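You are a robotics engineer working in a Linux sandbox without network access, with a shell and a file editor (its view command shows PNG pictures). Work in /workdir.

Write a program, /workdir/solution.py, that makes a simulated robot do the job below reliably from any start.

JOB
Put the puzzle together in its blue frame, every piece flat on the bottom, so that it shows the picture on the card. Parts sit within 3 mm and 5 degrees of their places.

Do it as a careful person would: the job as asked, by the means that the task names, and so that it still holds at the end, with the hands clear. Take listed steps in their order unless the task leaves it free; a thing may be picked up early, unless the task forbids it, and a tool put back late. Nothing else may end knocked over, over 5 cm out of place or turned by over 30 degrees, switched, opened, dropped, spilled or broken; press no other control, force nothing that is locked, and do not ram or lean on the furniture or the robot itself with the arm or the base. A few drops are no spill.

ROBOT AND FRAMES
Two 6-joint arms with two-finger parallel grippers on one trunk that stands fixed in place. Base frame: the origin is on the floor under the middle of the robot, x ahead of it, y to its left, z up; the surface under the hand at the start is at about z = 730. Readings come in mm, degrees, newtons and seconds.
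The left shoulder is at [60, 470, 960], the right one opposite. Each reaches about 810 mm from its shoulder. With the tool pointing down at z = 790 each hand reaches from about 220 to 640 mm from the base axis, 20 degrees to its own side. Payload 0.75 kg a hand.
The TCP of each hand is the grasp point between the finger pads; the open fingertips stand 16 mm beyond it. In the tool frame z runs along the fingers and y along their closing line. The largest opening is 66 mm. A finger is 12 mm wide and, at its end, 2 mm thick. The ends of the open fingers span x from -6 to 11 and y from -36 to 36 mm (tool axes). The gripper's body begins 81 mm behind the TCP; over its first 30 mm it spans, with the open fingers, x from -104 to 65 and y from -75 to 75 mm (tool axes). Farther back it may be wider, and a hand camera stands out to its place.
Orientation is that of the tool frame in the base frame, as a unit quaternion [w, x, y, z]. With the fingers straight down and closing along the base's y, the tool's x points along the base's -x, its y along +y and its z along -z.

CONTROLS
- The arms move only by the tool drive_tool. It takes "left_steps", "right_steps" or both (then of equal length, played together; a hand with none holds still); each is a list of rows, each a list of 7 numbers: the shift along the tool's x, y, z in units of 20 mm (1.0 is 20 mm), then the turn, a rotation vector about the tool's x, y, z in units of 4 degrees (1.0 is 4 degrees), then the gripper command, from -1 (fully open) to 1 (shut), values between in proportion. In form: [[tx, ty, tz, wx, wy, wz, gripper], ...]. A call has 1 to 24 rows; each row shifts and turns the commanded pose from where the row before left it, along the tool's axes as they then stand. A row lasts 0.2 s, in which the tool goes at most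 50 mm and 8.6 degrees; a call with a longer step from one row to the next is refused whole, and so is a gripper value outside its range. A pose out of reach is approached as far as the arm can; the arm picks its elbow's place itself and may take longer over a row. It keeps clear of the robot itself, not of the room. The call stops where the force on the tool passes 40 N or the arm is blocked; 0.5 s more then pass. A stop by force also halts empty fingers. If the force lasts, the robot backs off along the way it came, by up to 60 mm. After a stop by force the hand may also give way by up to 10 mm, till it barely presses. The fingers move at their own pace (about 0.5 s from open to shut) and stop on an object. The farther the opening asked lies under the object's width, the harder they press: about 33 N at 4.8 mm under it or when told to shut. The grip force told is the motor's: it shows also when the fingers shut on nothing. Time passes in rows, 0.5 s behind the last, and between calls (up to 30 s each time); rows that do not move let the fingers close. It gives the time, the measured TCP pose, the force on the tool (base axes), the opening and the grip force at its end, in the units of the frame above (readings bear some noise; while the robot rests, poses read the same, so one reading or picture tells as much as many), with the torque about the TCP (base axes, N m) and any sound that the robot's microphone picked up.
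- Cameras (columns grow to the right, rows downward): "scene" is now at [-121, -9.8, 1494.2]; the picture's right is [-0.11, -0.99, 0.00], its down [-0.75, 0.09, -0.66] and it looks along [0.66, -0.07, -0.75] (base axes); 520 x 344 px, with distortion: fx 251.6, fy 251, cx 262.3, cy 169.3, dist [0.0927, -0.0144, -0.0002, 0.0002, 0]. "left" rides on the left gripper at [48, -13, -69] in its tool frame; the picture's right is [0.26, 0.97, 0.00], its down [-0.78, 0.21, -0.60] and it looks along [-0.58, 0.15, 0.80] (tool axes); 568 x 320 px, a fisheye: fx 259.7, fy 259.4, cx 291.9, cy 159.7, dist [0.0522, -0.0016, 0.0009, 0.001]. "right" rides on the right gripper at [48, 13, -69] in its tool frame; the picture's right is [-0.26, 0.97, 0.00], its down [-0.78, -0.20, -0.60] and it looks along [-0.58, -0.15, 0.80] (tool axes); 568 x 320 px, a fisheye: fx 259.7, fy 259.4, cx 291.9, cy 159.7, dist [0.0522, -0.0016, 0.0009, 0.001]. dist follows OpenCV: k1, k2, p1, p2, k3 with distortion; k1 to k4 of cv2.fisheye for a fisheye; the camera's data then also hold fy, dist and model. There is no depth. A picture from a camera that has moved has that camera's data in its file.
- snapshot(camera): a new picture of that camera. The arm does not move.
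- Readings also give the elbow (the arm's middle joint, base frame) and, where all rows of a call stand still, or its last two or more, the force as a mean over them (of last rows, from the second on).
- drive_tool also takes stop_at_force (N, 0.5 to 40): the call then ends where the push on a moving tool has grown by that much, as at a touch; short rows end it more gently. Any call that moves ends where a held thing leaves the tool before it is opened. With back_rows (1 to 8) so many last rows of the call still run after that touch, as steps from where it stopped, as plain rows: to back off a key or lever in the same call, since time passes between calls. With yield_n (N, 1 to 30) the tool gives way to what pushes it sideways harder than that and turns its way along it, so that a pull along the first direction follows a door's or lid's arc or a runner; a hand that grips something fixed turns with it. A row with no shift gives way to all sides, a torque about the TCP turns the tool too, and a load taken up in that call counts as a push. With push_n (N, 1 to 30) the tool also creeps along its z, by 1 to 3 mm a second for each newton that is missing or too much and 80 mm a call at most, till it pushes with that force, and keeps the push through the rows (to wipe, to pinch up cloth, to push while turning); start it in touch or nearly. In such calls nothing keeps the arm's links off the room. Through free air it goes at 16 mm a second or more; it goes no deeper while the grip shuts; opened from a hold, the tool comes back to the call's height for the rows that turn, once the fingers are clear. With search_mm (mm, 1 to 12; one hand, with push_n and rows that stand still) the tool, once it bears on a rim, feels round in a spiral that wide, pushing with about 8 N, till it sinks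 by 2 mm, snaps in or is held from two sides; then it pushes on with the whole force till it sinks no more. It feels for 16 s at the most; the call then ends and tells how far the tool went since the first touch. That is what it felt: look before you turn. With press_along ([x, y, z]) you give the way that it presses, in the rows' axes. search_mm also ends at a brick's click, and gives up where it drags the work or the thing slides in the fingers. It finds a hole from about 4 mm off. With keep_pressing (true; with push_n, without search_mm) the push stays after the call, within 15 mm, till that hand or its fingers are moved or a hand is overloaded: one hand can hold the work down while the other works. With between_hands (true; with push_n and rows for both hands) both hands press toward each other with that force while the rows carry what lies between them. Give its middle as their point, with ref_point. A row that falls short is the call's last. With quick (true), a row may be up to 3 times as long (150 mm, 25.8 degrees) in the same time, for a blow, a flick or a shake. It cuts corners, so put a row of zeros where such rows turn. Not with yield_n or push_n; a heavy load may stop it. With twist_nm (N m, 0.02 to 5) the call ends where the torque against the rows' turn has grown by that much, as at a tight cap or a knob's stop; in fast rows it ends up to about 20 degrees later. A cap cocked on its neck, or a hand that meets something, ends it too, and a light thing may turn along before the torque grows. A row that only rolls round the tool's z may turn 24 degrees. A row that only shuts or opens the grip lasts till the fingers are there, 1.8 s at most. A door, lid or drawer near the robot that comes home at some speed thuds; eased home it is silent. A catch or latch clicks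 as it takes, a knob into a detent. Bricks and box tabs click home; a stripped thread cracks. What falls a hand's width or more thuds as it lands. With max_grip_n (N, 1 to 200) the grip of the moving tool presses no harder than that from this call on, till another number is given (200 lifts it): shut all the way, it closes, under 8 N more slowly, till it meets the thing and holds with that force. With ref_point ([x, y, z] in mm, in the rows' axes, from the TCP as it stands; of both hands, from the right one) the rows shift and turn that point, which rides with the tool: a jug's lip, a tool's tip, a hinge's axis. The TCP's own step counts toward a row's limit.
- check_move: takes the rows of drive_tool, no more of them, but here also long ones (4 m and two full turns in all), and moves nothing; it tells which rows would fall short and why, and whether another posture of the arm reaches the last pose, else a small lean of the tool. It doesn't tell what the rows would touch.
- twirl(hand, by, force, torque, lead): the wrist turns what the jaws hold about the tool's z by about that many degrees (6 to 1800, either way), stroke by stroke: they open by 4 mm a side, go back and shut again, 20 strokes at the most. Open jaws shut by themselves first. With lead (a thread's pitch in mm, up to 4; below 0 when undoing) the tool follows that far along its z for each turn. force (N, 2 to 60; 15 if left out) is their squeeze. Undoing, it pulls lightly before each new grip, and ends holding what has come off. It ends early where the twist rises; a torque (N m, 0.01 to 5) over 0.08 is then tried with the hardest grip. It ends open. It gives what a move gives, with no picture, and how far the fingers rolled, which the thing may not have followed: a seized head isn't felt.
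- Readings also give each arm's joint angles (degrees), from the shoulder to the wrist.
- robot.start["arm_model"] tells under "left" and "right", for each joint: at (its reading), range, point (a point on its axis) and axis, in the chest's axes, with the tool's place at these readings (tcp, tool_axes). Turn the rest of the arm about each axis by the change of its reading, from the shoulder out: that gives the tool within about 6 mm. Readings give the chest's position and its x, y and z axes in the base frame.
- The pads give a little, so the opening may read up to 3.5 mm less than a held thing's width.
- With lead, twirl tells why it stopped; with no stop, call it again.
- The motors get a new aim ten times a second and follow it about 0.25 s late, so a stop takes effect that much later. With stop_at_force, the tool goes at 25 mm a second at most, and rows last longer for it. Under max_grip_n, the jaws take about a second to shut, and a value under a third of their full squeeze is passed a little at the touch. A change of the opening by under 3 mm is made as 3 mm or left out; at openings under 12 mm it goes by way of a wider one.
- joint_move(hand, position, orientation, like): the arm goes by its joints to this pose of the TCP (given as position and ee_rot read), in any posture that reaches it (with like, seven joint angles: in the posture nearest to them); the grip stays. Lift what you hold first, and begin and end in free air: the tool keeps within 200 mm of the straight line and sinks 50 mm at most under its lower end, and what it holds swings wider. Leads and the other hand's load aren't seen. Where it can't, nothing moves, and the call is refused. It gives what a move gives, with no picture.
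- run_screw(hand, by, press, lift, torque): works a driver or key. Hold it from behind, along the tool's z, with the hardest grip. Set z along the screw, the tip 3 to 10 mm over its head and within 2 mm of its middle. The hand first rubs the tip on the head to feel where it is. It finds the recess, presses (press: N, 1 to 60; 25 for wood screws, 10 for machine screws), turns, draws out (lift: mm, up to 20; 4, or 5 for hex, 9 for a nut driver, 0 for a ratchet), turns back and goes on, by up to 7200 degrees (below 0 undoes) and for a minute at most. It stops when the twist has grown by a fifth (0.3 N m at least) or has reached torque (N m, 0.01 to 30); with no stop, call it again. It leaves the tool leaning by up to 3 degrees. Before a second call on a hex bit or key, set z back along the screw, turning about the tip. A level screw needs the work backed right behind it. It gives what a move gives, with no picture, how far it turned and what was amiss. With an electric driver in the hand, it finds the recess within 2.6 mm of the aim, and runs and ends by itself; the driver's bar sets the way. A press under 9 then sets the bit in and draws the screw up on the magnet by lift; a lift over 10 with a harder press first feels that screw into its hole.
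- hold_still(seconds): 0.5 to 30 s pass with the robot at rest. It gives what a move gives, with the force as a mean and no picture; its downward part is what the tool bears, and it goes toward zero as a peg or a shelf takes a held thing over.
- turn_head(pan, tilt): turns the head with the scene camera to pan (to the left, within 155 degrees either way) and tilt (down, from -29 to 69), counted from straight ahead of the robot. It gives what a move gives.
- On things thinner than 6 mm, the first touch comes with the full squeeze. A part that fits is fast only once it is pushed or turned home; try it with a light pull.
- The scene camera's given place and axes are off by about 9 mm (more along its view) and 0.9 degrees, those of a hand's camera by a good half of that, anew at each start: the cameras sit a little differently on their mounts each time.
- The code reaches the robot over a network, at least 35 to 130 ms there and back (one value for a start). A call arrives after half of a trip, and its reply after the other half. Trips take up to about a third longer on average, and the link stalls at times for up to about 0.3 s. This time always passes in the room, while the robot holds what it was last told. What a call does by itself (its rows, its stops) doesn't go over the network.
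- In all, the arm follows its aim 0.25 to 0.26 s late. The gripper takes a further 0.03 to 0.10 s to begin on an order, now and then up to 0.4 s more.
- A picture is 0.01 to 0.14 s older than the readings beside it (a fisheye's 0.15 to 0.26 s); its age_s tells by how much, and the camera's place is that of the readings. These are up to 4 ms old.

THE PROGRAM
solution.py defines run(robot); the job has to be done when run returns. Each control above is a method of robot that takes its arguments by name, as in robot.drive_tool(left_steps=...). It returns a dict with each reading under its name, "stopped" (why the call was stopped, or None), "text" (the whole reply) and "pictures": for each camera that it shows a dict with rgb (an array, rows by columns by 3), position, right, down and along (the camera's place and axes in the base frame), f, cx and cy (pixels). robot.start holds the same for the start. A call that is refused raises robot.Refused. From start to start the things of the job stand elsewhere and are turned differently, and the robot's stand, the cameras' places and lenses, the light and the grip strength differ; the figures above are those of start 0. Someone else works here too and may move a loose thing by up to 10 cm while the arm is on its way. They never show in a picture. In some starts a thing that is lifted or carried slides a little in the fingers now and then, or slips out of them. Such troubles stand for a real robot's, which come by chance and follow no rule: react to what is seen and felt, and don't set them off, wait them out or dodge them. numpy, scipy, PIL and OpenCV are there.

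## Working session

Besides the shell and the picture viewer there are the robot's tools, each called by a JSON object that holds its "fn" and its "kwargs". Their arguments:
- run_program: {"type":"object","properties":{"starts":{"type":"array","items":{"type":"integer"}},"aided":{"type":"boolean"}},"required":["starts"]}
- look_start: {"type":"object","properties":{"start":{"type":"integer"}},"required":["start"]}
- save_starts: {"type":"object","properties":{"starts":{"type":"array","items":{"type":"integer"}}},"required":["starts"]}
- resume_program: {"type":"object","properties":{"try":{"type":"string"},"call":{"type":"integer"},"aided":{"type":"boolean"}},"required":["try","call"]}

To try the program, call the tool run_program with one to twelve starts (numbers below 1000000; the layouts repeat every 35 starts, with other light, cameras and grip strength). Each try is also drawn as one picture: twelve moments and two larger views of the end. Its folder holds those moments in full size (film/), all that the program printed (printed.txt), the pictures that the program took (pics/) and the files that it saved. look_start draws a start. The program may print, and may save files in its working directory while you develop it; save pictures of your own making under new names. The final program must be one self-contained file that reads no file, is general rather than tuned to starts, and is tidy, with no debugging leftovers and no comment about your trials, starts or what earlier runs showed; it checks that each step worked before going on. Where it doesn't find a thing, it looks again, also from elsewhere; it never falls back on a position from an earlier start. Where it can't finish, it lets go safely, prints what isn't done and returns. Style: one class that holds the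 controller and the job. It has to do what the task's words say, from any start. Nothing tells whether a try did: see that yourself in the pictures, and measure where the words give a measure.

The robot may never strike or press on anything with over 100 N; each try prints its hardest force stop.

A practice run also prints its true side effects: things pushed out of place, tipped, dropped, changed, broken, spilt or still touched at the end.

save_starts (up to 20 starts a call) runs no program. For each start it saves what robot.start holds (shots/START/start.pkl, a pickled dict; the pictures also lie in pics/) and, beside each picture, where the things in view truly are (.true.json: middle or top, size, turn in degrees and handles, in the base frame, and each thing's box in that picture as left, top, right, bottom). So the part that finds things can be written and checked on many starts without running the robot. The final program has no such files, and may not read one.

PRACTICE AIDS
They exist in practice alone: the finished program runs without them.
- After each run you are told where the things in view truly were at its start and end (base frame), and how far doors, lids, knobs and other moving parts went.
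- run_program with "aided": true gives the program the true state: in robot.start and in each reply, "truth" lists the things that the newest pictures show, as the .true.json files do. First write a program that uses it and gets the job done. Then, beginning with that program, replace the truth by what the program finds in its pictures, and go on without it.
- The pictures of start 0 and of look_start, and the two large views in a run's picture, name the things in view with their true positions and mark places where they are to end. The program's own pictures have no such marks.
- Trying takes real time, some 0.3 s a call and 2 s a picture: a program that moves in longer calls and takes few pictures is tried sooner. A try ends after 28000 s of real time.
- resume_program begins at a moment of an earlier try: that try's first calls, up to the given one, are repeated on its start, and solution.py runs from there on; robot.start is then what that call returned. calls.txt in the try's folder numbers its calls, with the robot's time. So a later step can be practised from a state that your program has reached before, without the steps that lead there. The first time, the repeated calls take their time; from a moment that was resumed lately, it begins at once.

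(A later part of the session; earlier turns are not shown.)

{"fn": "run_program", "kwargs": {"starts": [21,4,27,30,12,22,5,17,29,34]}}

```text
start 21: the program ran to its end; ended at 1514 s after 1636 calls; force stops 0; side effects: none; picture: runs/021_start21/film.png
truly, at the start (base frame, mm): puzzle piece middle [332.0, 136.0, 747.0], turned 6.0 degrees; puzzle piece middle [328.0, 40.0, 747.0], turned 68.0 degrees; puzzle piece middle [441.0, -405.0, 747.0], turned -2.0 degrees; puzzle piece middle [414.0, 185.0, 747.0], turned -153.0 degrees; puzzle piece middle [579.0, -603.0, 738.0], turned 60.0 degrees; puzzle piece middle [356.0, -582.0, 738.0], turned 124.0 degrees; puzzle piece middle [603.0, 182.0, 746.0], turned -13.0 degrees; puzzle piece middle [448.0, -573.0, 743.0], turned -7.0 degrees; puzzle piece middle [630.0, 90.0, 738.0], turned 102.0 degrees; puzzle piece middle [434.0, 64.0, 747.0], turned 133.0 degrees; puzzle piece middle [540.0, -342.0, 747.0], turned -163.0 degrees; puzzle piece middle [336.0, -354.0, 747.0], turned 83.0 degrees; puzzle frame middle [430.0, -175.0, 745.0], turned -90.0 degrees; cream project board middle [430.0, -175.0, 737.0], turned -90.0 degrees
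truly, at the end (base frame, mm): puzzle piece middle [381.0, -104.0, 752.0], turned -90.0 degrees; puzzle piece middle [432.0, -98.0, 752.0], turned -90.0 degrees; puzzle piece middle [483.0, -105.0, 752.0], turned -91.0 degrees; puzzle piece middle [388.0, -148.0, 752.0], turned -90.0 degrees; puzzle piece middle [432.0, -148.0, 752.0], turned -90.0 degrees; puzzle piece middle [476.0, -148.0, 752.0], turned -91.0 degrees; puzzle piece middle [381.0, -198.0, 752.0], turned -91.0 degrees; puzzle piece middle [432.0, -199.0, 752.0], turned -90.0 degrees; puzzle piece middle [627.0, 77.0, 738.0], turned 86.0 degrees; puzzle piece middle [387.0, -248.0, 752.0], turned -90.0 degrees; puzzle piece middle [431.0, -242.0, 752.0], turned -91.0 degrees; puzzle piece middle [475.0, -249.0, 752.0], turned -90.0 degrees
placed 11 cpu 56 sim 1514.3 calls 1636

start 4: the program ran to its end; ended at 679 s after 663 calls; force stops 0; side effects: none; picture: runs/021_start4/film.png
truly, at the start (base frame, mm): puzzle piece middle [232.0, 36.0, 747.0], turned 6.0 degrees; puzzle piece middle [490.0, -178.0, 747.0], turned -36.0 degrees; puzzle piece middle [411.0, -491.0, 747.0], turned 118.0 degrees; puzzle piece middle [471.0, -76.0, 747.0], turned -31.0 degrees; puzzle piece middle [394.0, -626.0, 747.0], turned 142.0 degrees; puzzle piece middle [223.0, -647.0, 747.0], turned -148.0 degrees; puzzle piece middle [309.0, 174.0, 738.0], turned 29.0 degrees; puzzle piece middle [516.0, -612.0, 744.0], turned -92.0 degrees; puzzle piece middle [460.0, 34.0, 747.0], turned 37.0 degrees; puzzle piece middle [319.0, -30.0, 747.0], turned -61.0 degrees; puzzle piece middle [485.0, -376.0, 747.0], turned 8.0 degrees; puzzle piece middle [211.0, -541.0, 747.0], turned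 -27.0 degrees; puzzle frame middle [330.0, -275.0, 745.0], turned -90.0 degrees; cream project board middle [330.0, -275.0, 737.0], turned -90.0 degrees; harbour picture card middle [660.0, -257.0, 841.0], turned -99.0 degrees
truly, at the end (base frame, mm): puzzle piece middle [279.0, -205.0, 752.0], turned -90.0 degrees; puzzle piece middle [329.0, -198.0, 752.0], turned -90.0 degrees; puzzle piece middle [380.0, -205.0, 752.0], turned -90.0 degrees; puzzle piece middle [286.0, -249.0, 752.0], turned -90.0 degrees; puzzle piece middle [330.0, -249.0, 752.0], turned -90.0 degrees; puzzle piece middle [374.0, -249.0, 752.0], turned -90.0 degrees; puzzle piece middle [279.0, -300.0, 752.0], turned -90.0 degrees; puzzle piece middle [330.0, -300.0, 752.0], turned -90.0 degrees; puzzle piece middle [380.0, -300.0, 752.0], turned -90.0 degrees; puzzle piece middle [286.0, -349.0, 752.0], turned -90.0 degrees; puzzle piece middle [330.0, -343.0, 752.0], turned -90.0 degrees; puzzle piece middle [374.0, -349.0, 752.0], turned -90.0 degrees; puzzle frame middle [329.0, -276.0, 745.0], turned -90.0 degrees; cream project board middle [330.0, -275.0, 737.0], turned -90.0 degrees; harbour picture card middle [660.0, -257.0, 841.0], turned -99.0 degrees
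placed 12 cpu 26 sim 679.0 calls 663

start 27: the program ran to its end; ended at 765 s after 622 calls; force stops 0; side effects: none; picture: runs/021_start27/film.png
truly, at the start (base frame, mm): puzzle piece middle [366.0, 200.0, 747.0], turned 170.0 degrees; puzzle piece middle [375.0, 120.0, 747.0], turned 104.0 degrees; puzzle piece middle [630.0, -127.0, 747.0], turned -119.0 degrees; puzzle piece middle [634.0, 99.0, 747.0], turned -136.0 degrees; puzzle piece middle [520.0, -360.0, 747.0], turned 35.0 degrees; puzzle piece middle [408.0, -474.0, 743.0], turned -52.0 degrees; puzzle piece middle [477.0, 216.0, 747.0], turned 147.0 degrees; puzzle piece middle [671.0, -432.0, 744.0], turned -109.0 degrees; puzzle piece middle [595.0, 300.0, 746.0], turned 128.0 degrees; puzzle piece middle [480.0, 113.0, 747.0], turned 179.0 degrees; puzzle piece middle [642.0, -219.0, 747.0], turned -3.0 degrees; puzzle piece middle [381.0, -271.0, 747.0], turned 79.0 degrees; puzzle frame middle [480.0, -75.0, 745.0], turned -90.0 degrees; cream project board middle [480.0, -75.0, 737.0], turned -90.0 degrees
truly, at the end (base frame, mm): puzzle piece middle [431.0, -4.0, 752.0], turned -90.0 degrees; puzzle piece middle [481.0, 2.0, 752.0], turned -90.0 degrees; puzzle piece middle [532.0, -5.0, 752.0], turned -90.0 degrees; puzzle piece middle [438.0, -48.0, 752.0], turned -90.0 degrees; puzzle piece middle [481.0, -48.0, 752.0], turned -90.0 degrees; puzzle piece middle [525.0, -48.0, 752.0], turned -90.0 degrees; puzzle piece middle [431.0, -99.0, 752.0], turned -90.0 degrees; puzzle piece middle [482.0, -99.0, 752.0], turned -91.0 degrees; puzzle piece middle [532.0, -99.0, 752.0], turned -90.0 degrees; puzzle piece middle [438.0, -149.0, 752.0], turned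 -91.0 degrees; puzzle piece middle [482.0, -142.0, 752.0], turned -90.0 degrees; puzzle piece middle [526.0, -149.0, 752.0], turned -90.0 degrees; box of coloured card middle [345.0, -880.0, 769.0], turned 180.0 degrees
placed 12 cpu 28 sim 765.4 calls 622

start 30: the program ran to its end; ended at 1048 s after 818 calls; force stops 0; side effects: none; picture: runs/021_start30/film.png
truly, at the start (base frame, mm): puzzle piece middle [228.0, 208.0, 747.0], turned -34.0 degrees; puzzle piece middle [226.0, 50.0, 747.0], turned -85.0 degrees; puzzle piece middle [338.0, -295.0, 747.0], turned -142.0 degrees; puzzle piece middle [481.0, 47.0, 747.0], turned -135.0 degrees; puzzle piece middle [473.0, -444.0, 747.0], turned -174.0 degrees; puzzle piece middle [246.0, -532.0, 742.0], turned 56.0 degrees; puzzle piece middle [331.0, 260.0, 744.0], turned -68.0 degrees; puzzle piece middle [271.0, -428.0, 747.0], turned 56.0 degrees; puzzle piece middle [425.0, 214.0, 747.0], turned 59.0 degrees; puzzle piece middle [354.0, 61.0, 747.0], turned -45.0 degrees; puzzle piece middle [449.0, -333.0, 747.0], turned -37.0 degrees; puzzle piece middle [217.0, -333.0, 747.0], turned 103.0 degrees; puzzle frame middle [330.0, -125.0, 745.0], turned -90.0 degrees; cream project board middle [330.0, -125.0, 737.0], turned -90.0 degrees; harbour picture card middle [667.0, -203.0, 841.0], turned -67.0 degrees
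truly, at the end (base frame, mm): puzzle piece middle [280.0, -54.0, 752.0], turned -90.0 degrees; puzzle piece middle [331.0, -47.0, 752.0], turned -90.0 degrees; puzzle piece middle [382.0, -54.0, 752.0], turned -90.0 degrees; puzzle piece middle [287.0, -97.0, 752.0], turned -90.0 degrees; puzzle piece middle [331.0, -98.0, 752.0], turned -90.0 degrees; puzzle piece middle [375.0, -98.0, 752.0], turned -90.0 degrees; puzzle piece middle [280.0, -148.0, 752.0], turned -90.0 degrees; puzzle piece middle [331.0, -148.0, 752.0], turned -90.0 degrees; puzzle piece middle [425.0, 214.0, 747.0], turned 59.0 degrees; puzzle piece middle [287.0, -198.0, 752.0], turned -90.0 degrees; puzzle piece middle [331.0, -192.0, 752.0], turned -90.0 degrees; puzzle piece middle [375.0, -199.0, 752.0], turned -90.0 degrees
placed 11 cpu 40 sim 1048.4 calls 818

start 12: the program ran to its end; ended at 1038 s after 758 calls; force stops 0; side effects: none; picture: runs/021_start12/film.png
truly, at the start (base frame, mm): puzzle piece middle [331.0, 212.0, 747.0], turned -24.0 degrees; puzzle piece middle [574.0, 5.0, 747.0], turned 18.0 degrees; puzzle piece middle [437.0, -269.0, 747.0], turned 7.0 degrees; puzzle piece middle [463.0, 113.0, 747.0], turned 20.0 degrees; puzzle piece middle [580.0, -510.0, 738.0], turned -170.0 degrees; puzzle piece middle [325.0, -392.0, 747.0], turned 1.0 degrees; puzzle piece middle [439.0, 325.0, 743.0], turned 102.0 degrees; puzzle piece middle [436.0, -419.0, 747.0], turned 124.0 degrees; puzzle piece middle [622.0, 268.0, 744.0], turned 1.0 degrees; puzzle piece middle [513.0, 221.0, 747.0], turned 47.0 degrees; puzzle piece middle [552.0, -277.0, 747.0], turned -45.0 degrees; puzzle piece middle [345.0, -300.0, 747.0], turned -163.0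 degrees; puzzle frame middle [430.0, -75.0, 745.0], turned -90.0 degrees; cream project board middle [430.0, -75.0, 737.0], turned -90.0 degrees
truly, at the end (base frame, mm): puzzle piece middle [380.0, -4.0, 752.0], turned -90.0 degrees; puzzle piece middle [430.0, 3.0, 752.0], turned -90.0 degrees; puzzle piece middle [481.0, -4.0, 752.0], turned -90.0 degrees; puzzle piece middle [387.0, -47.0, 752.0], turned -90.0 degrees; puzzle piece middle [430.0, -47.0, 752.0], turned -89.0 degrees; puzzle piece middle [474.0, -47.0, 752.0], turned -91.0 degrees; puzzle piece middle [380.0, -98.0, 752.0], turned -90.0 degrees; puzzle piece middle [431.0, -98.0, 752.0], turned -90.0 degrees; puzzle piece middle [623.0, 268.0, 744.0], turned 1.0 degrees; puzzle piece middle [387.0, -147.0, 752.0], turned -90.0 degrees; puzzle piece middle [431.0, -141.0, 752.0], turned -91.0 degrees; puzzle piece middle [475.0, -148.0, 752.0], turned -90.0 degrees; box of coloured card middle [295.0, -880.0, 769.0], turned 180.0 degrees
placed 11 cpu 39 sim 1037.8 calls 758

start 22: the program ran to its end; ended at 701 s after 606 calls; force stops 0; side effects: none; picture: runs/021_start22/film.png
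truly, at the start (base frame, mm): puzzle piece middle [221.0, 110.0, 747.0], turned 173.0 degrees; puzzle piece middle [225.0, -30.0, 747.0], turned 104.0 degrees; puzzle piece middle [337.0, -419.0, 747.0], turned 7.0 degrees; puzzle piece middle [524.0, 26.0, 743.0], turned 16.0 degrees; puzzle piece middle [471.0, -579.0, 747.0], turned -155.0 degrees; puzzle piece middle [250.0, -626.0, 738.0], turned -101.0 degrees; puzzle piece middle [325.0, 132.0, 747.0], turned -108.0 degrees; puzzle piece middle [342.0, -599.0, 746.0], turned 81.0 degrees; puzzle piece middle [427.0, 128.0, 747.0], turned -31.0 degrees; puzzle piece middle [440.0, -37.0, 747.0], turned 159.0 degrees; puzzle piece middle [485.0, -427.0, 747.0], turned 115.0 degrees; puzzle piece middle [254.0, -436.0, 747.0], turned -13.0 degrees; puzzle frame middle [330.0, -225.0, 745.0], turned -90.0 degrees; cream project board middle [330.0, -225.0, 737.0], turned -90.0 degrees; harbour picture card middle [676.0, -255.0, 841.0], turned -87.0 degrees
truly, at the end (base frame, mm): puzzle piece middle [280.0, -154.0, 752.0], turned -90.0 degrees; puzzle piece middle [331.0, -147.0, 752.0], turned -90.0 degrees; puzzle piece middle [382.0, -154.0, 752.0], turned -90.0 degrees; puzzle piece middle [287.0, -197.0, 752.0], turned -90.0 degrees; puzzle piece middle [331.0, -197.0, 752.0], turned -90.0 degrees; puzzle piece middle [375.0, -198.0, 752.0], turned -90.0 degrees; puzzle piece middle [280.0, -248.0, 752.0], turned -90.0 degrees; puzzle piece middle [331.0, -248.0, 752.0], turned -90.0 degrees; puzzle piece middle [382.0, -249.0, 752.0], turned -90.0 degrees; puzzle piece middle [287.0, -298.0, 752.0], turned -91.0 degrees; puzzle piece middle [331.0, -292.0, 752.0], turned -90.0 degrees; puzzle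 piece middle [375.0, -299.0, 752.0], turned -91.0 degrees; puzzle frame middle [331.0, -224.0, 745.0], turned -90.0 degrees; cream project board middle [330.0, -225.0, 737.0], turned -90.0 degrees; harbour picture card middle [676.0, -255.0, 841.0], turned -87.0 degrees
placed 12 cpu 27 sim 701.1 calls 606

start 5: the program ran to its end; ended at 847 s after 737 calls; force stops 0; side effects: none; picture: runs/021_start5/film.png
truly, at the start (base frame, mm): puzzle piece middle [382.0, 186.0, 747.0], turned 6.0 degrees; puzzle piece middle [375.0, 70.0, 747.0], turned 104.0 degrees; puzzle piece middle [476.0, -333.0, 747.0], turned 43.0 degrees; puzzle piece middle [603.0, 282.0, 738.0], turned -121.0 degrees; puzzle piece middle [634.0, -451.0, 747.0], turned -27.0 degrees; puzzle piece middle [391.0, -529.0, 738.0], turned -146.0 degrees; puzzle piece middle [449.0, 272.0, 743.0], turned 100.0 degrees; puzzle piece middle [494.0, -504.0, 745.0], turned -176.0 degrees; puzzle piece middle [566.0, 182.0, 747.0], turned 26.0 degrees; puzzle piece middle [539.0, 83.0, 747.0], turned -44.0 degrees; puzzle piece middle [630.0, -263.0, 747.0], turned -15.0 degrees; puzzle piece middle [381.0, -321.0, 747.0], turned 79.0 degrees; puzzle frame middle [480.0, -125.0, 745.0], turned -90.0 degrees; cream project board middle [480.0, -125.0, 737.0], turned -90.0 degrees
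truly, at the end (base frame, mm): puzzle piece middle [430.0, -55.0, 752.0], turned -90.0 degrees; puzzle piece middle [480.0, -48.0, 752.0], turned -90.0 degrees; puzzle piece middle [531.0, -55.0, 752.0], turned -90.0 degrees; puzzle piece middle [436.0, -99.0, 752.0], turned -90.0 degrees; puzzle piece middle [480.0, -99.0, 752.0], turned -90.0 degrees; puzzle piece middle [525.0, -99.0, 752.0], turned -90.0 degrees; puzzle piece middle [429.0, -150.0, 752.0], turned -90.0 degrees; puzzle piece middle [480.0, -150.0, 752.0], turned -90.0 degrees; puzzle piece middle [531.0, -150.0, 752.0], turned -90.0 degrees; puzzle piece middle [436.0, -199.0, 752.0], turned -90.0 degrees; puzzle piece middle [481.0, -192.0, 752.0], turned -90.0 degrees; puzzle piece middle [525.0, -199.0, 752.0], turned -90.0 degrees
placed 12 cpu 31 sim 847.1 calls 737

start 17: the program ran to its end; ended at 637 s after 598 calls; force stops 0; side effects: none; picture: runs/021_start17/film.png
truly, at the start (base frame, mm): puzzle piece middle [232.0, 236.0, 747.0], turned 6.0 degrees; puzzle piece middle [225.0, 120.0, 747.0], turned 104.0 degrees; puzzle piece middle [357.0, -268.0, 747.0], turned 81.0 degrees; puzzle piece middle [406.0, 127.0, 747.0], turned -74.0 degrees; puzzle piece middle [512.0, -434.0, 744.0], turned 73.0 degrees; puzzle piece middle [308.0, -471.0, 743.0], turned -136.0 degrees; puzzle piece middle [480.0, 115.0, 747.0], turned -91.0 degrees; puzzle piece middle [330.0, -385.0, 747.0], turned 98.0 degrees; puzzle piece middle [521.0, 198.0, 744.0], turned -175.0 degrees; puzzle piece middle [303.0, 338.0, 738.0], turned -47.0 degrees; puzzle piece middle [467.0, -303.0, 747.0], turned -60.0 degrees; puzzle piece middle [261.0, -303.0, 747.0], turned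 -135.0 degrees; puzzle frame middle [330.0, -75.0, 745.0], turned -90.0 degrees; cream project board middle [330.0, -75.0, 737.0], turned -90.0 degrees; harbour picture card middle [631.0, -29.0, 841.0], turned -89.0 degrees
truly, at the end (base frame, mm): puzzle piece middle [280.0, -4.0, 752.0], turned -90.0 degrees; puzzle piece middle [331.0, 3.0, 752.0], turned -90.0 degrees; puzzle piece middle [382.0, -4.0, 752.0], turned -90.0 degrees; puzzle piece middle [287.0, -48.0, 752.0], turned -90.0 degrees; puzzle piece middle [330.0, -48.0, 752.0], turned -91.0 degrees; puzzle piece middle [375.0, -48.0, 752.0], turned -90.0 degrees; puzzle piece middle [280.0, -99.0, 752.0], turned -91.0 degrees; puzzle piece middle [330.0, -99.0, 752.0], turned -90.0 degrees; puzzle piece middle [381.0, -99.0, 752.0], turned -91.0 degrees; puzzle piece middle [286.0, -149.0, 752.0], turned -90.0 degrees; puzzle piece middle [330.0, -142.0, 752.0], turned -90.0 degrees; puzzle piece middle [374.0, -149.0, 752.0], turned -91.0 degrees
placed 12 cpu 25 sim 637.0 calls 598

start 29: the program ran to its end; ended at 976 s after 748 calls; force stops 0; side effects: none; picture: runs/021_start29/film.png
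truly, at the start (base frame, mm): puzzle piece middle [316.0, 266.0, 747.0], turned 99.0 degrees; puzzle piece middle [328.0, 101.0, 747.0], turned 29.0 degrees; puzzle piece middle [418.0, -311.0, 747.0], turned -174.0 degrees; puzzle piece middle [447.0, 241.0, 747.0], turned 110.0 degrees; puzzle piece middle [599.0, -481.0, 743.0], turned -85.0 degrees; puzzle piece middle [341.0, -464.0, 744.0], turned 141.0 degrees; puzzle piece middle [528.0, 348.0, 738.0], turned 114.0 degrees; puzzle piece middle [595.0, -385.0, 747.0], turned -70.0 degrees; puzzle piece middle [370.0, 367.0, 738.0], turned -98.0 degrees; puzzle piece middle [624.0, 165.0, 743.0], turned -46.0 degrees; puzzle piece middle [583.0, -148.0, 747.0], turned 130.0 degrees; puzzle piece middle [313.0, -252.0, 747.0], turned 31.0 degrees; puzzle frame middle [430.0, -75.0, 745.0], turned -90.0 degrees; cream project board middle [430.0, -75.0, 737.0], turned -90.0 degrees
truly, at the end (base frame, mm): puzzle piece middle [379.0, -4.0, 752.0], turned -90.0 degrees; puzzle piece middle [430.0, 3.0, 752.0], turned -90.0 degrees; puzzle piece middle [480.0, -4.0, 752.0], turned -91.0 degrees; puzzle piece middle [386.0, -48.0, 752.0], turned -90.0 degrees; puzzle piece middle [599.0, -481.0, 743.0], turned -85.0 degrees; puzzle piece middle [473.0, -48.0, 752.0], turned -90.0 degrees; puzzle piece middle [379.0, -99.0, 752.0], turned -90.0 degrees; puzzle piece middle [430.0, -99.0, 752.0], turned -90.0 degrees; puzzle piece middle [481.0, -99.0, 752.0], turned -90.0 degrees; puzzle piece middle [386.0, -148.0, 752.0], turned -90.0 degrees; puzzle piece middle [429.0, -142.0, 752.0], turned -91.0 degrees; puzzle piece middle [474.0, -149.0, 752.0], turned -90.0 degrees; box of coloured card middle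 [295.0, -880.0, 769.0], turned 180.0 degrees
placed 11 cpu 38 sim 976.1 calls 748

start 34: the program ran to its end; ended at 664 s after 573 calls; force stops 0; side effects: none; picture: runs/021_start34/film.png
truly, at the start (base frame, mm): puzzle piece middle [332.0, 86.0, 747.0], turned 6.0 degrees; puzzle piece middle [325.0, -30.0, 747.0], turned 104.0 degrees; puzzle piece middle [447.0, -492.0, 747.0], turned -73.0 degrees; puzzle piece middle [430.0, 48.0, 747.0], turned -42.0 degrees; puzzle piece middle [534.0, -567.0, 747.0], turned -123.0 degrees; puzzle piece middle [318.0, -549.0, 747.0], turned 172.0 degrees; puzzle piece middle [389.0, 182.0, 738.0], turned 19.0 degrees; puzzle piece middle [419.0, -585.0, 747.0], turned 21.0 degrees; puzzle piece middle [529.0, -27.0, 747.0], turned -90.0 degrees; puzzle piece middle [613.0, 83.0, 744.0], turned -80.0 degrees; puzzle piece middle [557.0, -455.0, 747.0], turned -142.0 degrees; puzzle piece middle [331.0, -421.0, 747.0], turned 79.0 degrees; puzzle frame middle [430.0, -225.0, 745.0], turned -90.0 degrees; cream project board middle [430.0, -225.0, 737.0], turned -90.0 degrees
truly, at the end (base frame, mm): puzzle piece middle [380.0, -154.0, 752.0], turned -90.0 degrees; puzzle piece middle [430.0, -147.0, 752.0], turned -90.0 degrees; puzzle piece middle [481.0, -154.0, 752.0], turned -90.0 degrees; puzzle piece middle [387.0, -198.0, 752.0], turned -90.0 degrees; puzzle piece middle [430.0, -198.0, 752.0], turned -90.0 degrees; puzzle piece middle [475.0, -198.0, 752.0], turned -90.0 degrees; puzzle piece middle [380.0, -248.0, 752.0], turned -90.0 degrees; puzzle piece middle [431.0, -249.0, 752.0], turned -90.0 degrees; puzzle piece middle [482.0, -249.0, 752.0], turned -90.0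 degrees; puzzle piece middle [387.0, -298.0, 752.0], turned -90.0 degrees; puzzle piece middle [431.0, -291.0, 752.0], turned -90.0 degrees; puzzle piece middle [475.0, -298.0, 752.0], turned -91.0 degrees; puzzle frame middle [430.0, -225.0, 745.0], turned -90.0 degrees; cream project board middle [430.0, -225.0, 737.0], turned -90.0 degrees
placed 12 cpu 25 sim 663.6 calls 573
```

```bash
cd /workdir/dev; ls; ls src; ls /workdir; wc -l src/*; cat sm.py | head -60
```

```text
a1.py
a2.py
a3.py
a4.py
a5.py
b1.py
b2.py
b3.py
c1.py
c2.py
cut0.py
d1.py
d2.py
d3.py
d4.py
e0.py
e1.py
e2.py
e3.py
ed.py
f1.py
f2.py
f3.py
f4.py
f5.py
fr0.py
g1.py
g2.py
g3.py
g4.py
g5.py
h1.py
h2.py
h3.py
id.pkl
k1.py
lay.py
mk.sh
mk2.py
mkres.py
mont.py
out
p1.py
p2.py
plot.py
r1.py
rep.py
s1.py
s2.py
s3.py
sheet.py
sm.py
src
src_019
tex.pkl
views.pkl
views2.pkl
vis0.py
x1.py
x2.py
x3.py
x4.py
x5.py
xbase.py
00_head.py
10_motion.py
20_vision.py
30_survey.py
40_plan.py
50_hands.py
60_job.py
dbg.py
__pycache__
dev
pics
runs
shots
solution.py
start0
  410 src/00_head.py
  187 src/10_motion.py
  284 src/20_vision.py
  203 src/30_survey.py
  129 src/40_plan.py
  274 src/50_hands.py
  215 src/60_job.py
   27 src/dbg.py
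 1729 total
import sys,glob,re
V='-v' in sys.argv
for n in sys.argv[1:]:
  for d in sorted(glob.glob(f'/workdir/runs/{n}*')):
    try: L=open(d+'/notes.txt').read().split('\n')
    except: print('#####',d,'no notes'); continue
    moves=[]; head=[]; cur=dict(x=head)
    for l in L:
        w=l.split()
        if len(w)<2 or w[0]=='snap': continue
        l=re.sub(r' +',' ',l)
        if w[1]=='==':
            cur=dict(t=w[0],h=f"{w[3]}{w[4][0]}{'*' if 'True' in l else ''}",p=0,a=0,s=0,r=0,seat='',x=[]); moves.append(cur)
        elif w[1]=='frame' and 'card' in l:
            q=eval(l[l.index('{'):]); head.append(l[:l.index('{')]+f" n {len(q)} weak { {k:v for k,v in q.items() if v<1.0} }")
        elif w[1] in('frame','shut','LOWER','CHECKED','SHOVE') or w[0]=='CHECK': pass
        elif w[1]=='held':
            v=list(map(float,l[l.index('[')+1:l.index(']')].split()))
            if max(map(abs,v[:3]))>3.5 or max(map(abs,v[3:]))>6 or float(w[-1])<0.5: cur['x'].append(l[:70])
        elif w[1]=='pick': cur['p']+=1
        elif w[1]=='at': cur['a']+=1
        elif w[1]=='SWEEP': cur['s']+=1
        elif w[1]=='RIM': cur['r']+=1
        elif w[1]=='SEAT' and w[2]!='unseen' and not cur['seat'] and float(w[-1])<2: cur['seat']=l
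        elif w[0]=='STOP': cur['x'].append('STOP '+('short' if w[1]=='None' else l[15:85]))
        else: cur['x'].append(l[:80])
    print('#####',d.split('/')[-1],*head[:6],'|',open(d+'/printed.txt').read().strip()[-300:])
    print('  ',' '.join(f"{m['h']}:{m['p']}/{m['a']}/{m['s']}" for m in moves[:24]),len(moves))
    for m in [m for m in moves if m['x']][:7]:
        x=[y for i,y in enumerate(m['x']) if i==0 or y[:12]!=m['x'][i-1][:12]]
        if x: print('    ',m['t'],m['h'],'; '.join(x[:9 if not V else 99]),'...' if len(x)>9 else '')
```

```bash
cd /workdir/dev; python sm.py 021 2>&1 | cut -c1-260 | head -150
```

```text
##### 021_start12 147.6 frame [431.32 -76.15 760.76] card True  n 11 weak {5: 0.99} | placed 11 cpu 39 sim 1037.8 calls 758
   8r:2/5/0 9r:2/7/1 4l*:2/0/0 4l:3/0/0 4r:2/6/1 5r:4/9/2 0l:2/0/0 0r:2/7/1 1l:3/0/0 1r:4/6/3 11r:2/0/0 11r:3/8/0 6r:3/8/1 7r:5/8/1 2l:2/7/1 3l*:2/0/0 3r:5/8/3 17
     433.6 4l 451.4 DROP 3 [ 9.3 26.61]; 457.5 INSERT FAILED; 458.6 GONE 38.9; 461.0 RECOVER 4 [444.46 -10.34 831.86]; 468.9 FALLEN 4 [np.float64(0.97), np.float64(0.12), np.float64(0.09), np.float64 
     546.3 0l 557.5 DROP 0 [0.32 1.03]; 563.6 INSERT FAILED; 565.1 GONE 40.0; 567.5 RECOVER 0 [381.95 5.93 817.84] 
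     604.8 1l 623.8 DROP 3 [14.25 37.58]; 635.9 INSERT FAILED; 636.9 GONE 40.6; 639.4 RECOVER 1 [418.91 -44.99 827.7 ]; 647.1 FALLEN 1 [np.float64(0.94), np.float64(0.1), np.float64(0.05), np.float64( 
     690.9 11r 708.7 DROP 3 [-28.61 10.29]; 714.4 INSERT FAILED; 715.5 GONE 42.9; 717.9 RECOVER 11 [ 491.32 -123.84 830.18] 
     751.2 6r 789.1 SEAT 6 [ 1.6 0.1 3.78 -1.2 7.26 0.25] 0.96 7.3; 789.1 PRESS 6; 811.1 SEAT 6 [-0.04 1.63 1.97 -0.12 4.16 1.76] 0.93 3.71; 811.1 PRESS 6; 832.7 SEAT 6 [-0.11 1.49 1.51 -0.28 3.1 1.61] 0.88 2.89; 832.7 PRESS 6; 854.2 SEAT 6 [-0.2 1.81 0.9 0.35
     978.2 3r Not done: pieces [10] are not in their places. 
##### 021_start17 66.6 frame [336.87 -73.32 760.04] card True  n 12 weak {5: 0.99} | placed 12 cpu 25 sim 637.0 calls 598
   8r:2/4/0 9r:3/10/4 10l*:3/0/0 10r:3/8/1 11r:2/7/1 4l:2/7/1 5r:5/6/1 6r:2/0/0 6r:2/4/1 7r:2/8/1 0l:3/6/1 1l:4/0/0 1r:2/8/2 2l:2/9/1 3l*:3/0/0 3r:4/0/0 3r:3/6/1 17
     175.8 10r 216.2 DOUBTED [] 
     319.6 6r 331.0 DROP 1 [ 0.34 -1.39]; 340.2 INSERT FAILED; 341.4 GONE 40.0; 344.0 RECOVER 6 [ 348.53 -103.78 828.84] 
     345.3 6r 370.9 DOUBTED [] 
     443.8 1l 456.7 DROP 1 [-0.08 -1.54]; 462.1 INSERT FAILED; 463.2 GONE 45.9; 465.4 RECOVER 1 [294.18 -45.34 828.24] 
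     473.1 1r 507.4 DOUBTED [] 
     573.8 3r 587.6 DROP 2 [ 58.35 -43.37]; 593.8 INSERT FAILED; 594.7 GONE 42.9; 596.9 RECOVER 3 [ 259.77 -207.63 828.52]; 602.1 DOUBTED [] 
     602.1 3r 633.1 DOUBTED []; The puzzle is complete. 
##### 021_start21 59.0 frame [ 433.5 -173.13 760.85] card True  n 12 weak {} | placed 11 cpu 56 sim 1514.3 calls 1636
   8r:2/4/0 9r:2/8/3 10l*:10/0/0 10l*:10/0/0 10l*:10/0/0 4r:5/8/2 10l*:10/0/0 10l*:10/0/0 10l*:10/0/0 10l*:10/0/0 10l*:10/0/0 10l*:10/0/0 10l*:10/0/0 10l*:10/0/0 10l*:10/0/0 10l*:10/0/0 10l*:10/0/0 10l*:10/0/0 10l*:10/0/0 10l*:10/0/0 10l*:10/0/0 10l*:10/0/0 10
     124.8 10l* 147.8 GIVE UP 10 
     150.7 10l* 166.7 GIVE UP 10 
     169.5 10l* 185.7 GIVE UP 10 
     236.7 10l* 258.9 GIVE UP 10 
     261.6 10l* 276.9 GIVE UP 10 
     279.8 10l* 296.8 GIVE UP 10 
     299.8 10l* 315.3 GIVE UP 10 
##### 021_start22 113.0 frame [ 329.36 -222.84 760.42] card True  n 12 weak {5: 0.92} | placed 12 cpu 27 sim 701.1 calls 606
   8r:3/5/0 9r:4/0/0 9r:0/0/0 9r:2/6/1 10l*:2/0/0 10r:2/6/2 11r:2/0/0 11r:3/0/0 11r:0/0/0 11r:3/7/1 4r:5/0/0 5r:2/5/1 6r:2/5/1 7r:2/8/1 0l:3/8/1 1l*:3/0/0 1r:3/6/1 2l*:2/0/0 2r:2/6/1 3r:2/10/1 20
     139.9 9r STOP  row 4 (right hand): the held thing left the tool; the commanded pose ; 154.6 GONE 46.4; 154.6 GIVE UP 9 
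     157.2 9r 159.6 ELSEWHERE [ 9.05 -7.27 -0.33 0.17 -0.04 -13.61] 
     261.7 11r 276.5 DROP 0 [-1.36 0.91]; 283.1 INSERT FAILED; 284.3 GONE 43.0; 287.4 RECOVER 11 [ 375.98 -293.23 822.67] 
     288.7 11r STOP  row 4 (right hand): the held thing left the tool; the commanded pose ; 302.2 GONE 41.4; 302.2 GIVE UP 11 
     304.7 11r 307.0 ELSEWHERE [ -2.49 -4.83 0.05 18.03 -19.83 0.86] 
     307.0 11r 341.1 DOUBTED [] 
     341.1 4r 354.5 DROP 1 [-0.36 -1.1 ]; 363.7 INSERT FAILED; 364.8 GONE 39.0; 367.5 RECOVER 4 [ 316.29 -146.9 830.34]; 370.6 SEAT 4 [ 1.57 -2.36 5.74 7.88 5.06 1.17] 0.82 11.78; 370.6 PRESS 4; 393.9 DOUBTED [] 
##### 021_start27 75.3 frame [483.13 -78.88 760.73] card True  n 12 weak {10: 0.98} | placed 12 cpu 28 sim 765.4 calls 622
   8r:3/6/0 9r:2/7/1 4l:2/0/0 10l*:3/0/0 10r:3/0/0 10r:5/7/1 11r:3/0/0 11r:3/7/1 4l:2/0/0 5r:0/0/0 5r:2/7/1 6r:4/5/1 7r*:4/0/0 7r:3/7/1 0l:2/9/1 1l:2/12/1 2l*:3/0/0 2r:3/7/1 3l*:5/0/0 3r:2/7/2 20
     147.3 4l 164.1 DROP 1 [1.92 0.66]; 174.7 INSERT FAILED; 175.9 GONE 38.9; 178.6 RECOVER 4 [469.36 -3.01 831.26]; 186.4 FALLEN 4 [np.float64(0.32), np.float64(0.21), np.float64(0.2), np.float64(; 196.1 FALLEN 4 [np.float64(0.23), np.float64(0.37), np.float6
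     233.8 10r 250.9 DROP 1 [1.45 1.14]; 257.2 INSERT FAILED; 258.4 GONE 41.0; 260.6 RECOVER 10 [ 535.21 -110.71 826.75] 
     291.6 11r 303.6 DROP 0 [-1.93 -1.24]; 313.8 INSERT FAILED; 315.2 GONE 43.0; 317.5 RECOVER 11 [ 519.78 -154.15 817.83] 
     351.4 4l 367.7 DROP 0 [ 0.75 -1.46]; 373.0 INSERT FAILED; 374.4 GONE 38.9; 377.1 RECOVER 4 [468.26 -1.04 822.42]; 389.9 DOUBTED [] 
     389.9 5r 395.6 ELSEWHERE [75.38 16.96 -0.55 -0.71 0.03 1.57] 
     713.0 3r 761.5 DOUBTED []; The puzzle is complete. 
##### 021_start29 144.9 frame [431.3 -73.77 761.65] card True  n 11 weak {} | placed 11 cpu 38 sim 976.1 calls 748
   8r:4/6/0 9r:2/8/1 10l*:2/0/0 10r:2/0/0 10r:2/0/0 10r*:5/0/0 10r:3/0/0 10r:2/6/1 11r:2/7/0 4l:3/7/1 0l:2/6/1 6r:4/7/1 7r*:2/0/0 7r:3/8/1 1l:2/7/1 2l:3/19/18 3l*:4/0/0 3r:2/7/1 18
     252.0 10r 268.9 DROP 2 [33.43 -1.65]; 274.6 INSERT FAILED; 275.6 GONE 41.0; 278.1 RECOVER 10 [ 482.87 -129.65 827.91] 
     279.5 10r 289.5 DROP 2 [-13.5 68.69]; 294.0 INSERT FAILED; 295.0 GONE 41.0; 297.4 RECOVER 10 [552.92 -84.61 833.86] 
     325.7 10r 337.6 DROP 1 [-1.83 1.84]; 347.1 INSERT FAILED; 348.3 GONE 41.0; 350.7 RECOVER 10 [485.12 -97.28 829. ] 
     937.8 3r Not done: pieces [5] are not in their places. 
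##### 021_start30 128.3 frame [ 328.43 -127.06 759.97] card True  n 11 weak {5: 0.94} | placed 11 cpu 40 sim 1048.4 calls 818
   8r:2/4/0 9r:2/8/1 4r:4/0/0 4l*:2/0/0 4l:3/7/1 5r:4/5/1 0l*:2/0/0 0l:4/8/1 1l*:3/0/0 1r:3/8/2 11r*:3/0/0 11r:3/0/0 11r:3/0/0 11r:2/6/0 6r:2/6/1 7r:3/6/1 2l:2/10/2 3r:4/7/5 18
     360.4 4r STOP  row 4 (right hand): the held thing left the tool; the commanded pose ; 375.1 GONE 39.2; 375.1 GIVE UP 4 
     631.8 11r 648.6 DROP 1 [ 1.35 -0.9 ]; 655.3 INSERT FAILED; 656.5 GONE 42.9; 659.1 RECOVER 11 [ 378.25 -205.97 827.48]; 662.4 SEAT 11 [ 0.58 -2.86 4.5 0.45 -9.07 0.04] 0.96 8.64; 662.4 PRESS 11; 685.2 SEAT 11 [ 0.45 -3.27 4.99 -0.02 -9.25 0.04] 0.97 9.03; 
     797.7 11r 809.4 DROP 0 [ 0.38 -1.78]; 813.8 INSERT FAILED; 815.3 GONE 42.9; 817.7 RECOVER 11 [ 372.25 -205.23 821.5 ] 
     975.9 3r 1027.1 SEAT 3 [-0.13 -0.31 2.68 2.66 1.24 -0.44] 0.66 4.48; 1027.1 PRESS 3; Not done: pieces [10] are not in their places. 
##### 021_start34 58.6 frame [ 436.26 -227.58 761. ] card True  n 12 weak {} | placed 12 cpu 25 sim 663.6 calls 573
   8r:2/4/0 9r:2/7/1 10r*:2/0/0 10r:3/7/1 11r:0/0/0 11r:2/8/1 4r:2/7/1 5r:4/0/0 5r:2/5/1 6r:2/5/1 7r:2/7/2 0r:4/7/1 1l*:4/0/0 1r:2/0/0 1r:3/8/1 2l*:3/0/0 2r:3/7/1 3l*:2/0/0 3r:2/9/1 19
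     172.1 11r 177.6 ELSEWHERE [-52.6 -13.85 -1.64 -0.62 -0.6 -7.67] 
     247.7 5r 267.5 DROP 1 [0.48 0.75]; 273.8 INSERT FAILED; 274.9 GONE 45.0; 277.4 RECOVER 5 [ 436.23 -194.83 828.2 ] 
     278.8 5r 306.7 DOUBTED [] 
     450.2 1r 462.0 DROP 2 [ 48.97 -55.56]; 474.4 INSERT FAILED; 475.4 GONE 46.1; 478.4 RECOVER 1 [ 339.01 -249.89 830.26]; 483.1 DOUBTED [] 
     588.1 3l* 599.2 held [0.16 3.08 0.88 5.49 6.35 3.43] 0.86 
     619.0 3r 659.7 DOUBTED []; The puzzle is complete. 
##### 021_start4 56.8 frame [ 335.67 -276.56 761.44] card True  n 12 weak {5: 0.97} | placed 12 cpu 26 sim 679.0 calls 663
   8r:4/6/0 8r:3/4/0 8r:4/4/0 9r*:2/0/0 9r:3/7/1 10r:3/6/1 11r*:2/0/0 11r:4/9/1 4r:2/9/2 5r:2/5/2 6r:3/5/2 7r:2/6/1 0r:3/6/2 1r:6/0/0 1r:2/0/0 1r:2/11/2 2l*:3/0/0 2r:3/6/1 3r:3/8/4 19
     109.5 8r 131.6 DOUBTED [] 
     416.3 0r 450.8 SEAT 0 [-0.21 0.17 3.27 4.08 1.79 0.79] 0.79 5.66; 450.8 PRESS 0; 472.5 DOUBTED [] 
     472.5 1r 488.7 DROP 1 [ 0.97 -0.92]; 494.7 INSERT FAILED; 495.9 GONE 45.8; 498.5 RECOVER 1 [ 268.13 -251.36 831.48] 
     499.9 1r 508.3 DROP 0 [-1.23 0.87]; 512.2 INSERT FAILED; 513.6 GONE 45.8; 515.8 RECOVER 1 [ 270.21 -249.28 825.53] 
     517.2 1r 547.4 held [-0.18 -0.73 0.53 -6.45 0.14 -0.02] 0.64; 548.8 held [ 0.24 0.52 -1.11 6.38 -0.7 0.19] 0.91; 560.0 DOUBTED [] 
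     621.3 3r 675.5 DOUBTED []; The puzzle is complete. 
##### 021_start5 69.4 frame [ 478.01 -135.47 759.76] card True  n 12 weak {} | placed 12 cpu 31 sim 847.1 calls 737
   8r:3/6/0 9r:4/10/1 4l*:3/0/0 10l*:2/0/0 10r:4/8/1 11r:3/0/0 11r:2/0/0 11r:3/0/0 11r:4/8/1 4r:2/7/1 5r:3/0/0 5r:4/8/2 6r:3/6/1 7r:3/6/2 0l:2/6/1 1l*:4/0/0 1r:3/6/1 2l*:2/0/0 2r:9/10/2 3l*:10/0/0 3l*:3/0/0 3r:2/13/9 22
     242.5 11r 260.4 DROP 1 [ 0.9 -0.37]; 269.6 INSERT FAILED; 270.8 GONE 43.0; 272.9 RECOVER 11 [ 520.55 -213.92 826.47] 
     275.2 11r 285.6 DROP 0 [-1.67 0.98]; 289.7 INSERT FAILED; 290.9 GONE 43.0; 293.0 RECOVER 11 [ 528.15 -207.29 821.69] 
     295.2 11r 305.4 DROP 3 [-27.34 -3.74]; 309.4 INSERT FAILED; 310.3 GONE 41.0; 312.5 RECOVER 11 [ 525.94 -197.57 826.99] 
     313.8 11r 355.2 DOUBTED [] 
     396.6 5r 412.4 DROP 0 [1.18 1.17]; 418.7 INSERT FAILED; 420.0 GONE 45.1; 422.2 RECOVER 5 [ 481.01 -100.98 822.9 ] 
     423.6 5r 458.1 DOUBTED [] 
     711.0 3l* 727.2 GIVE UP 3 
```

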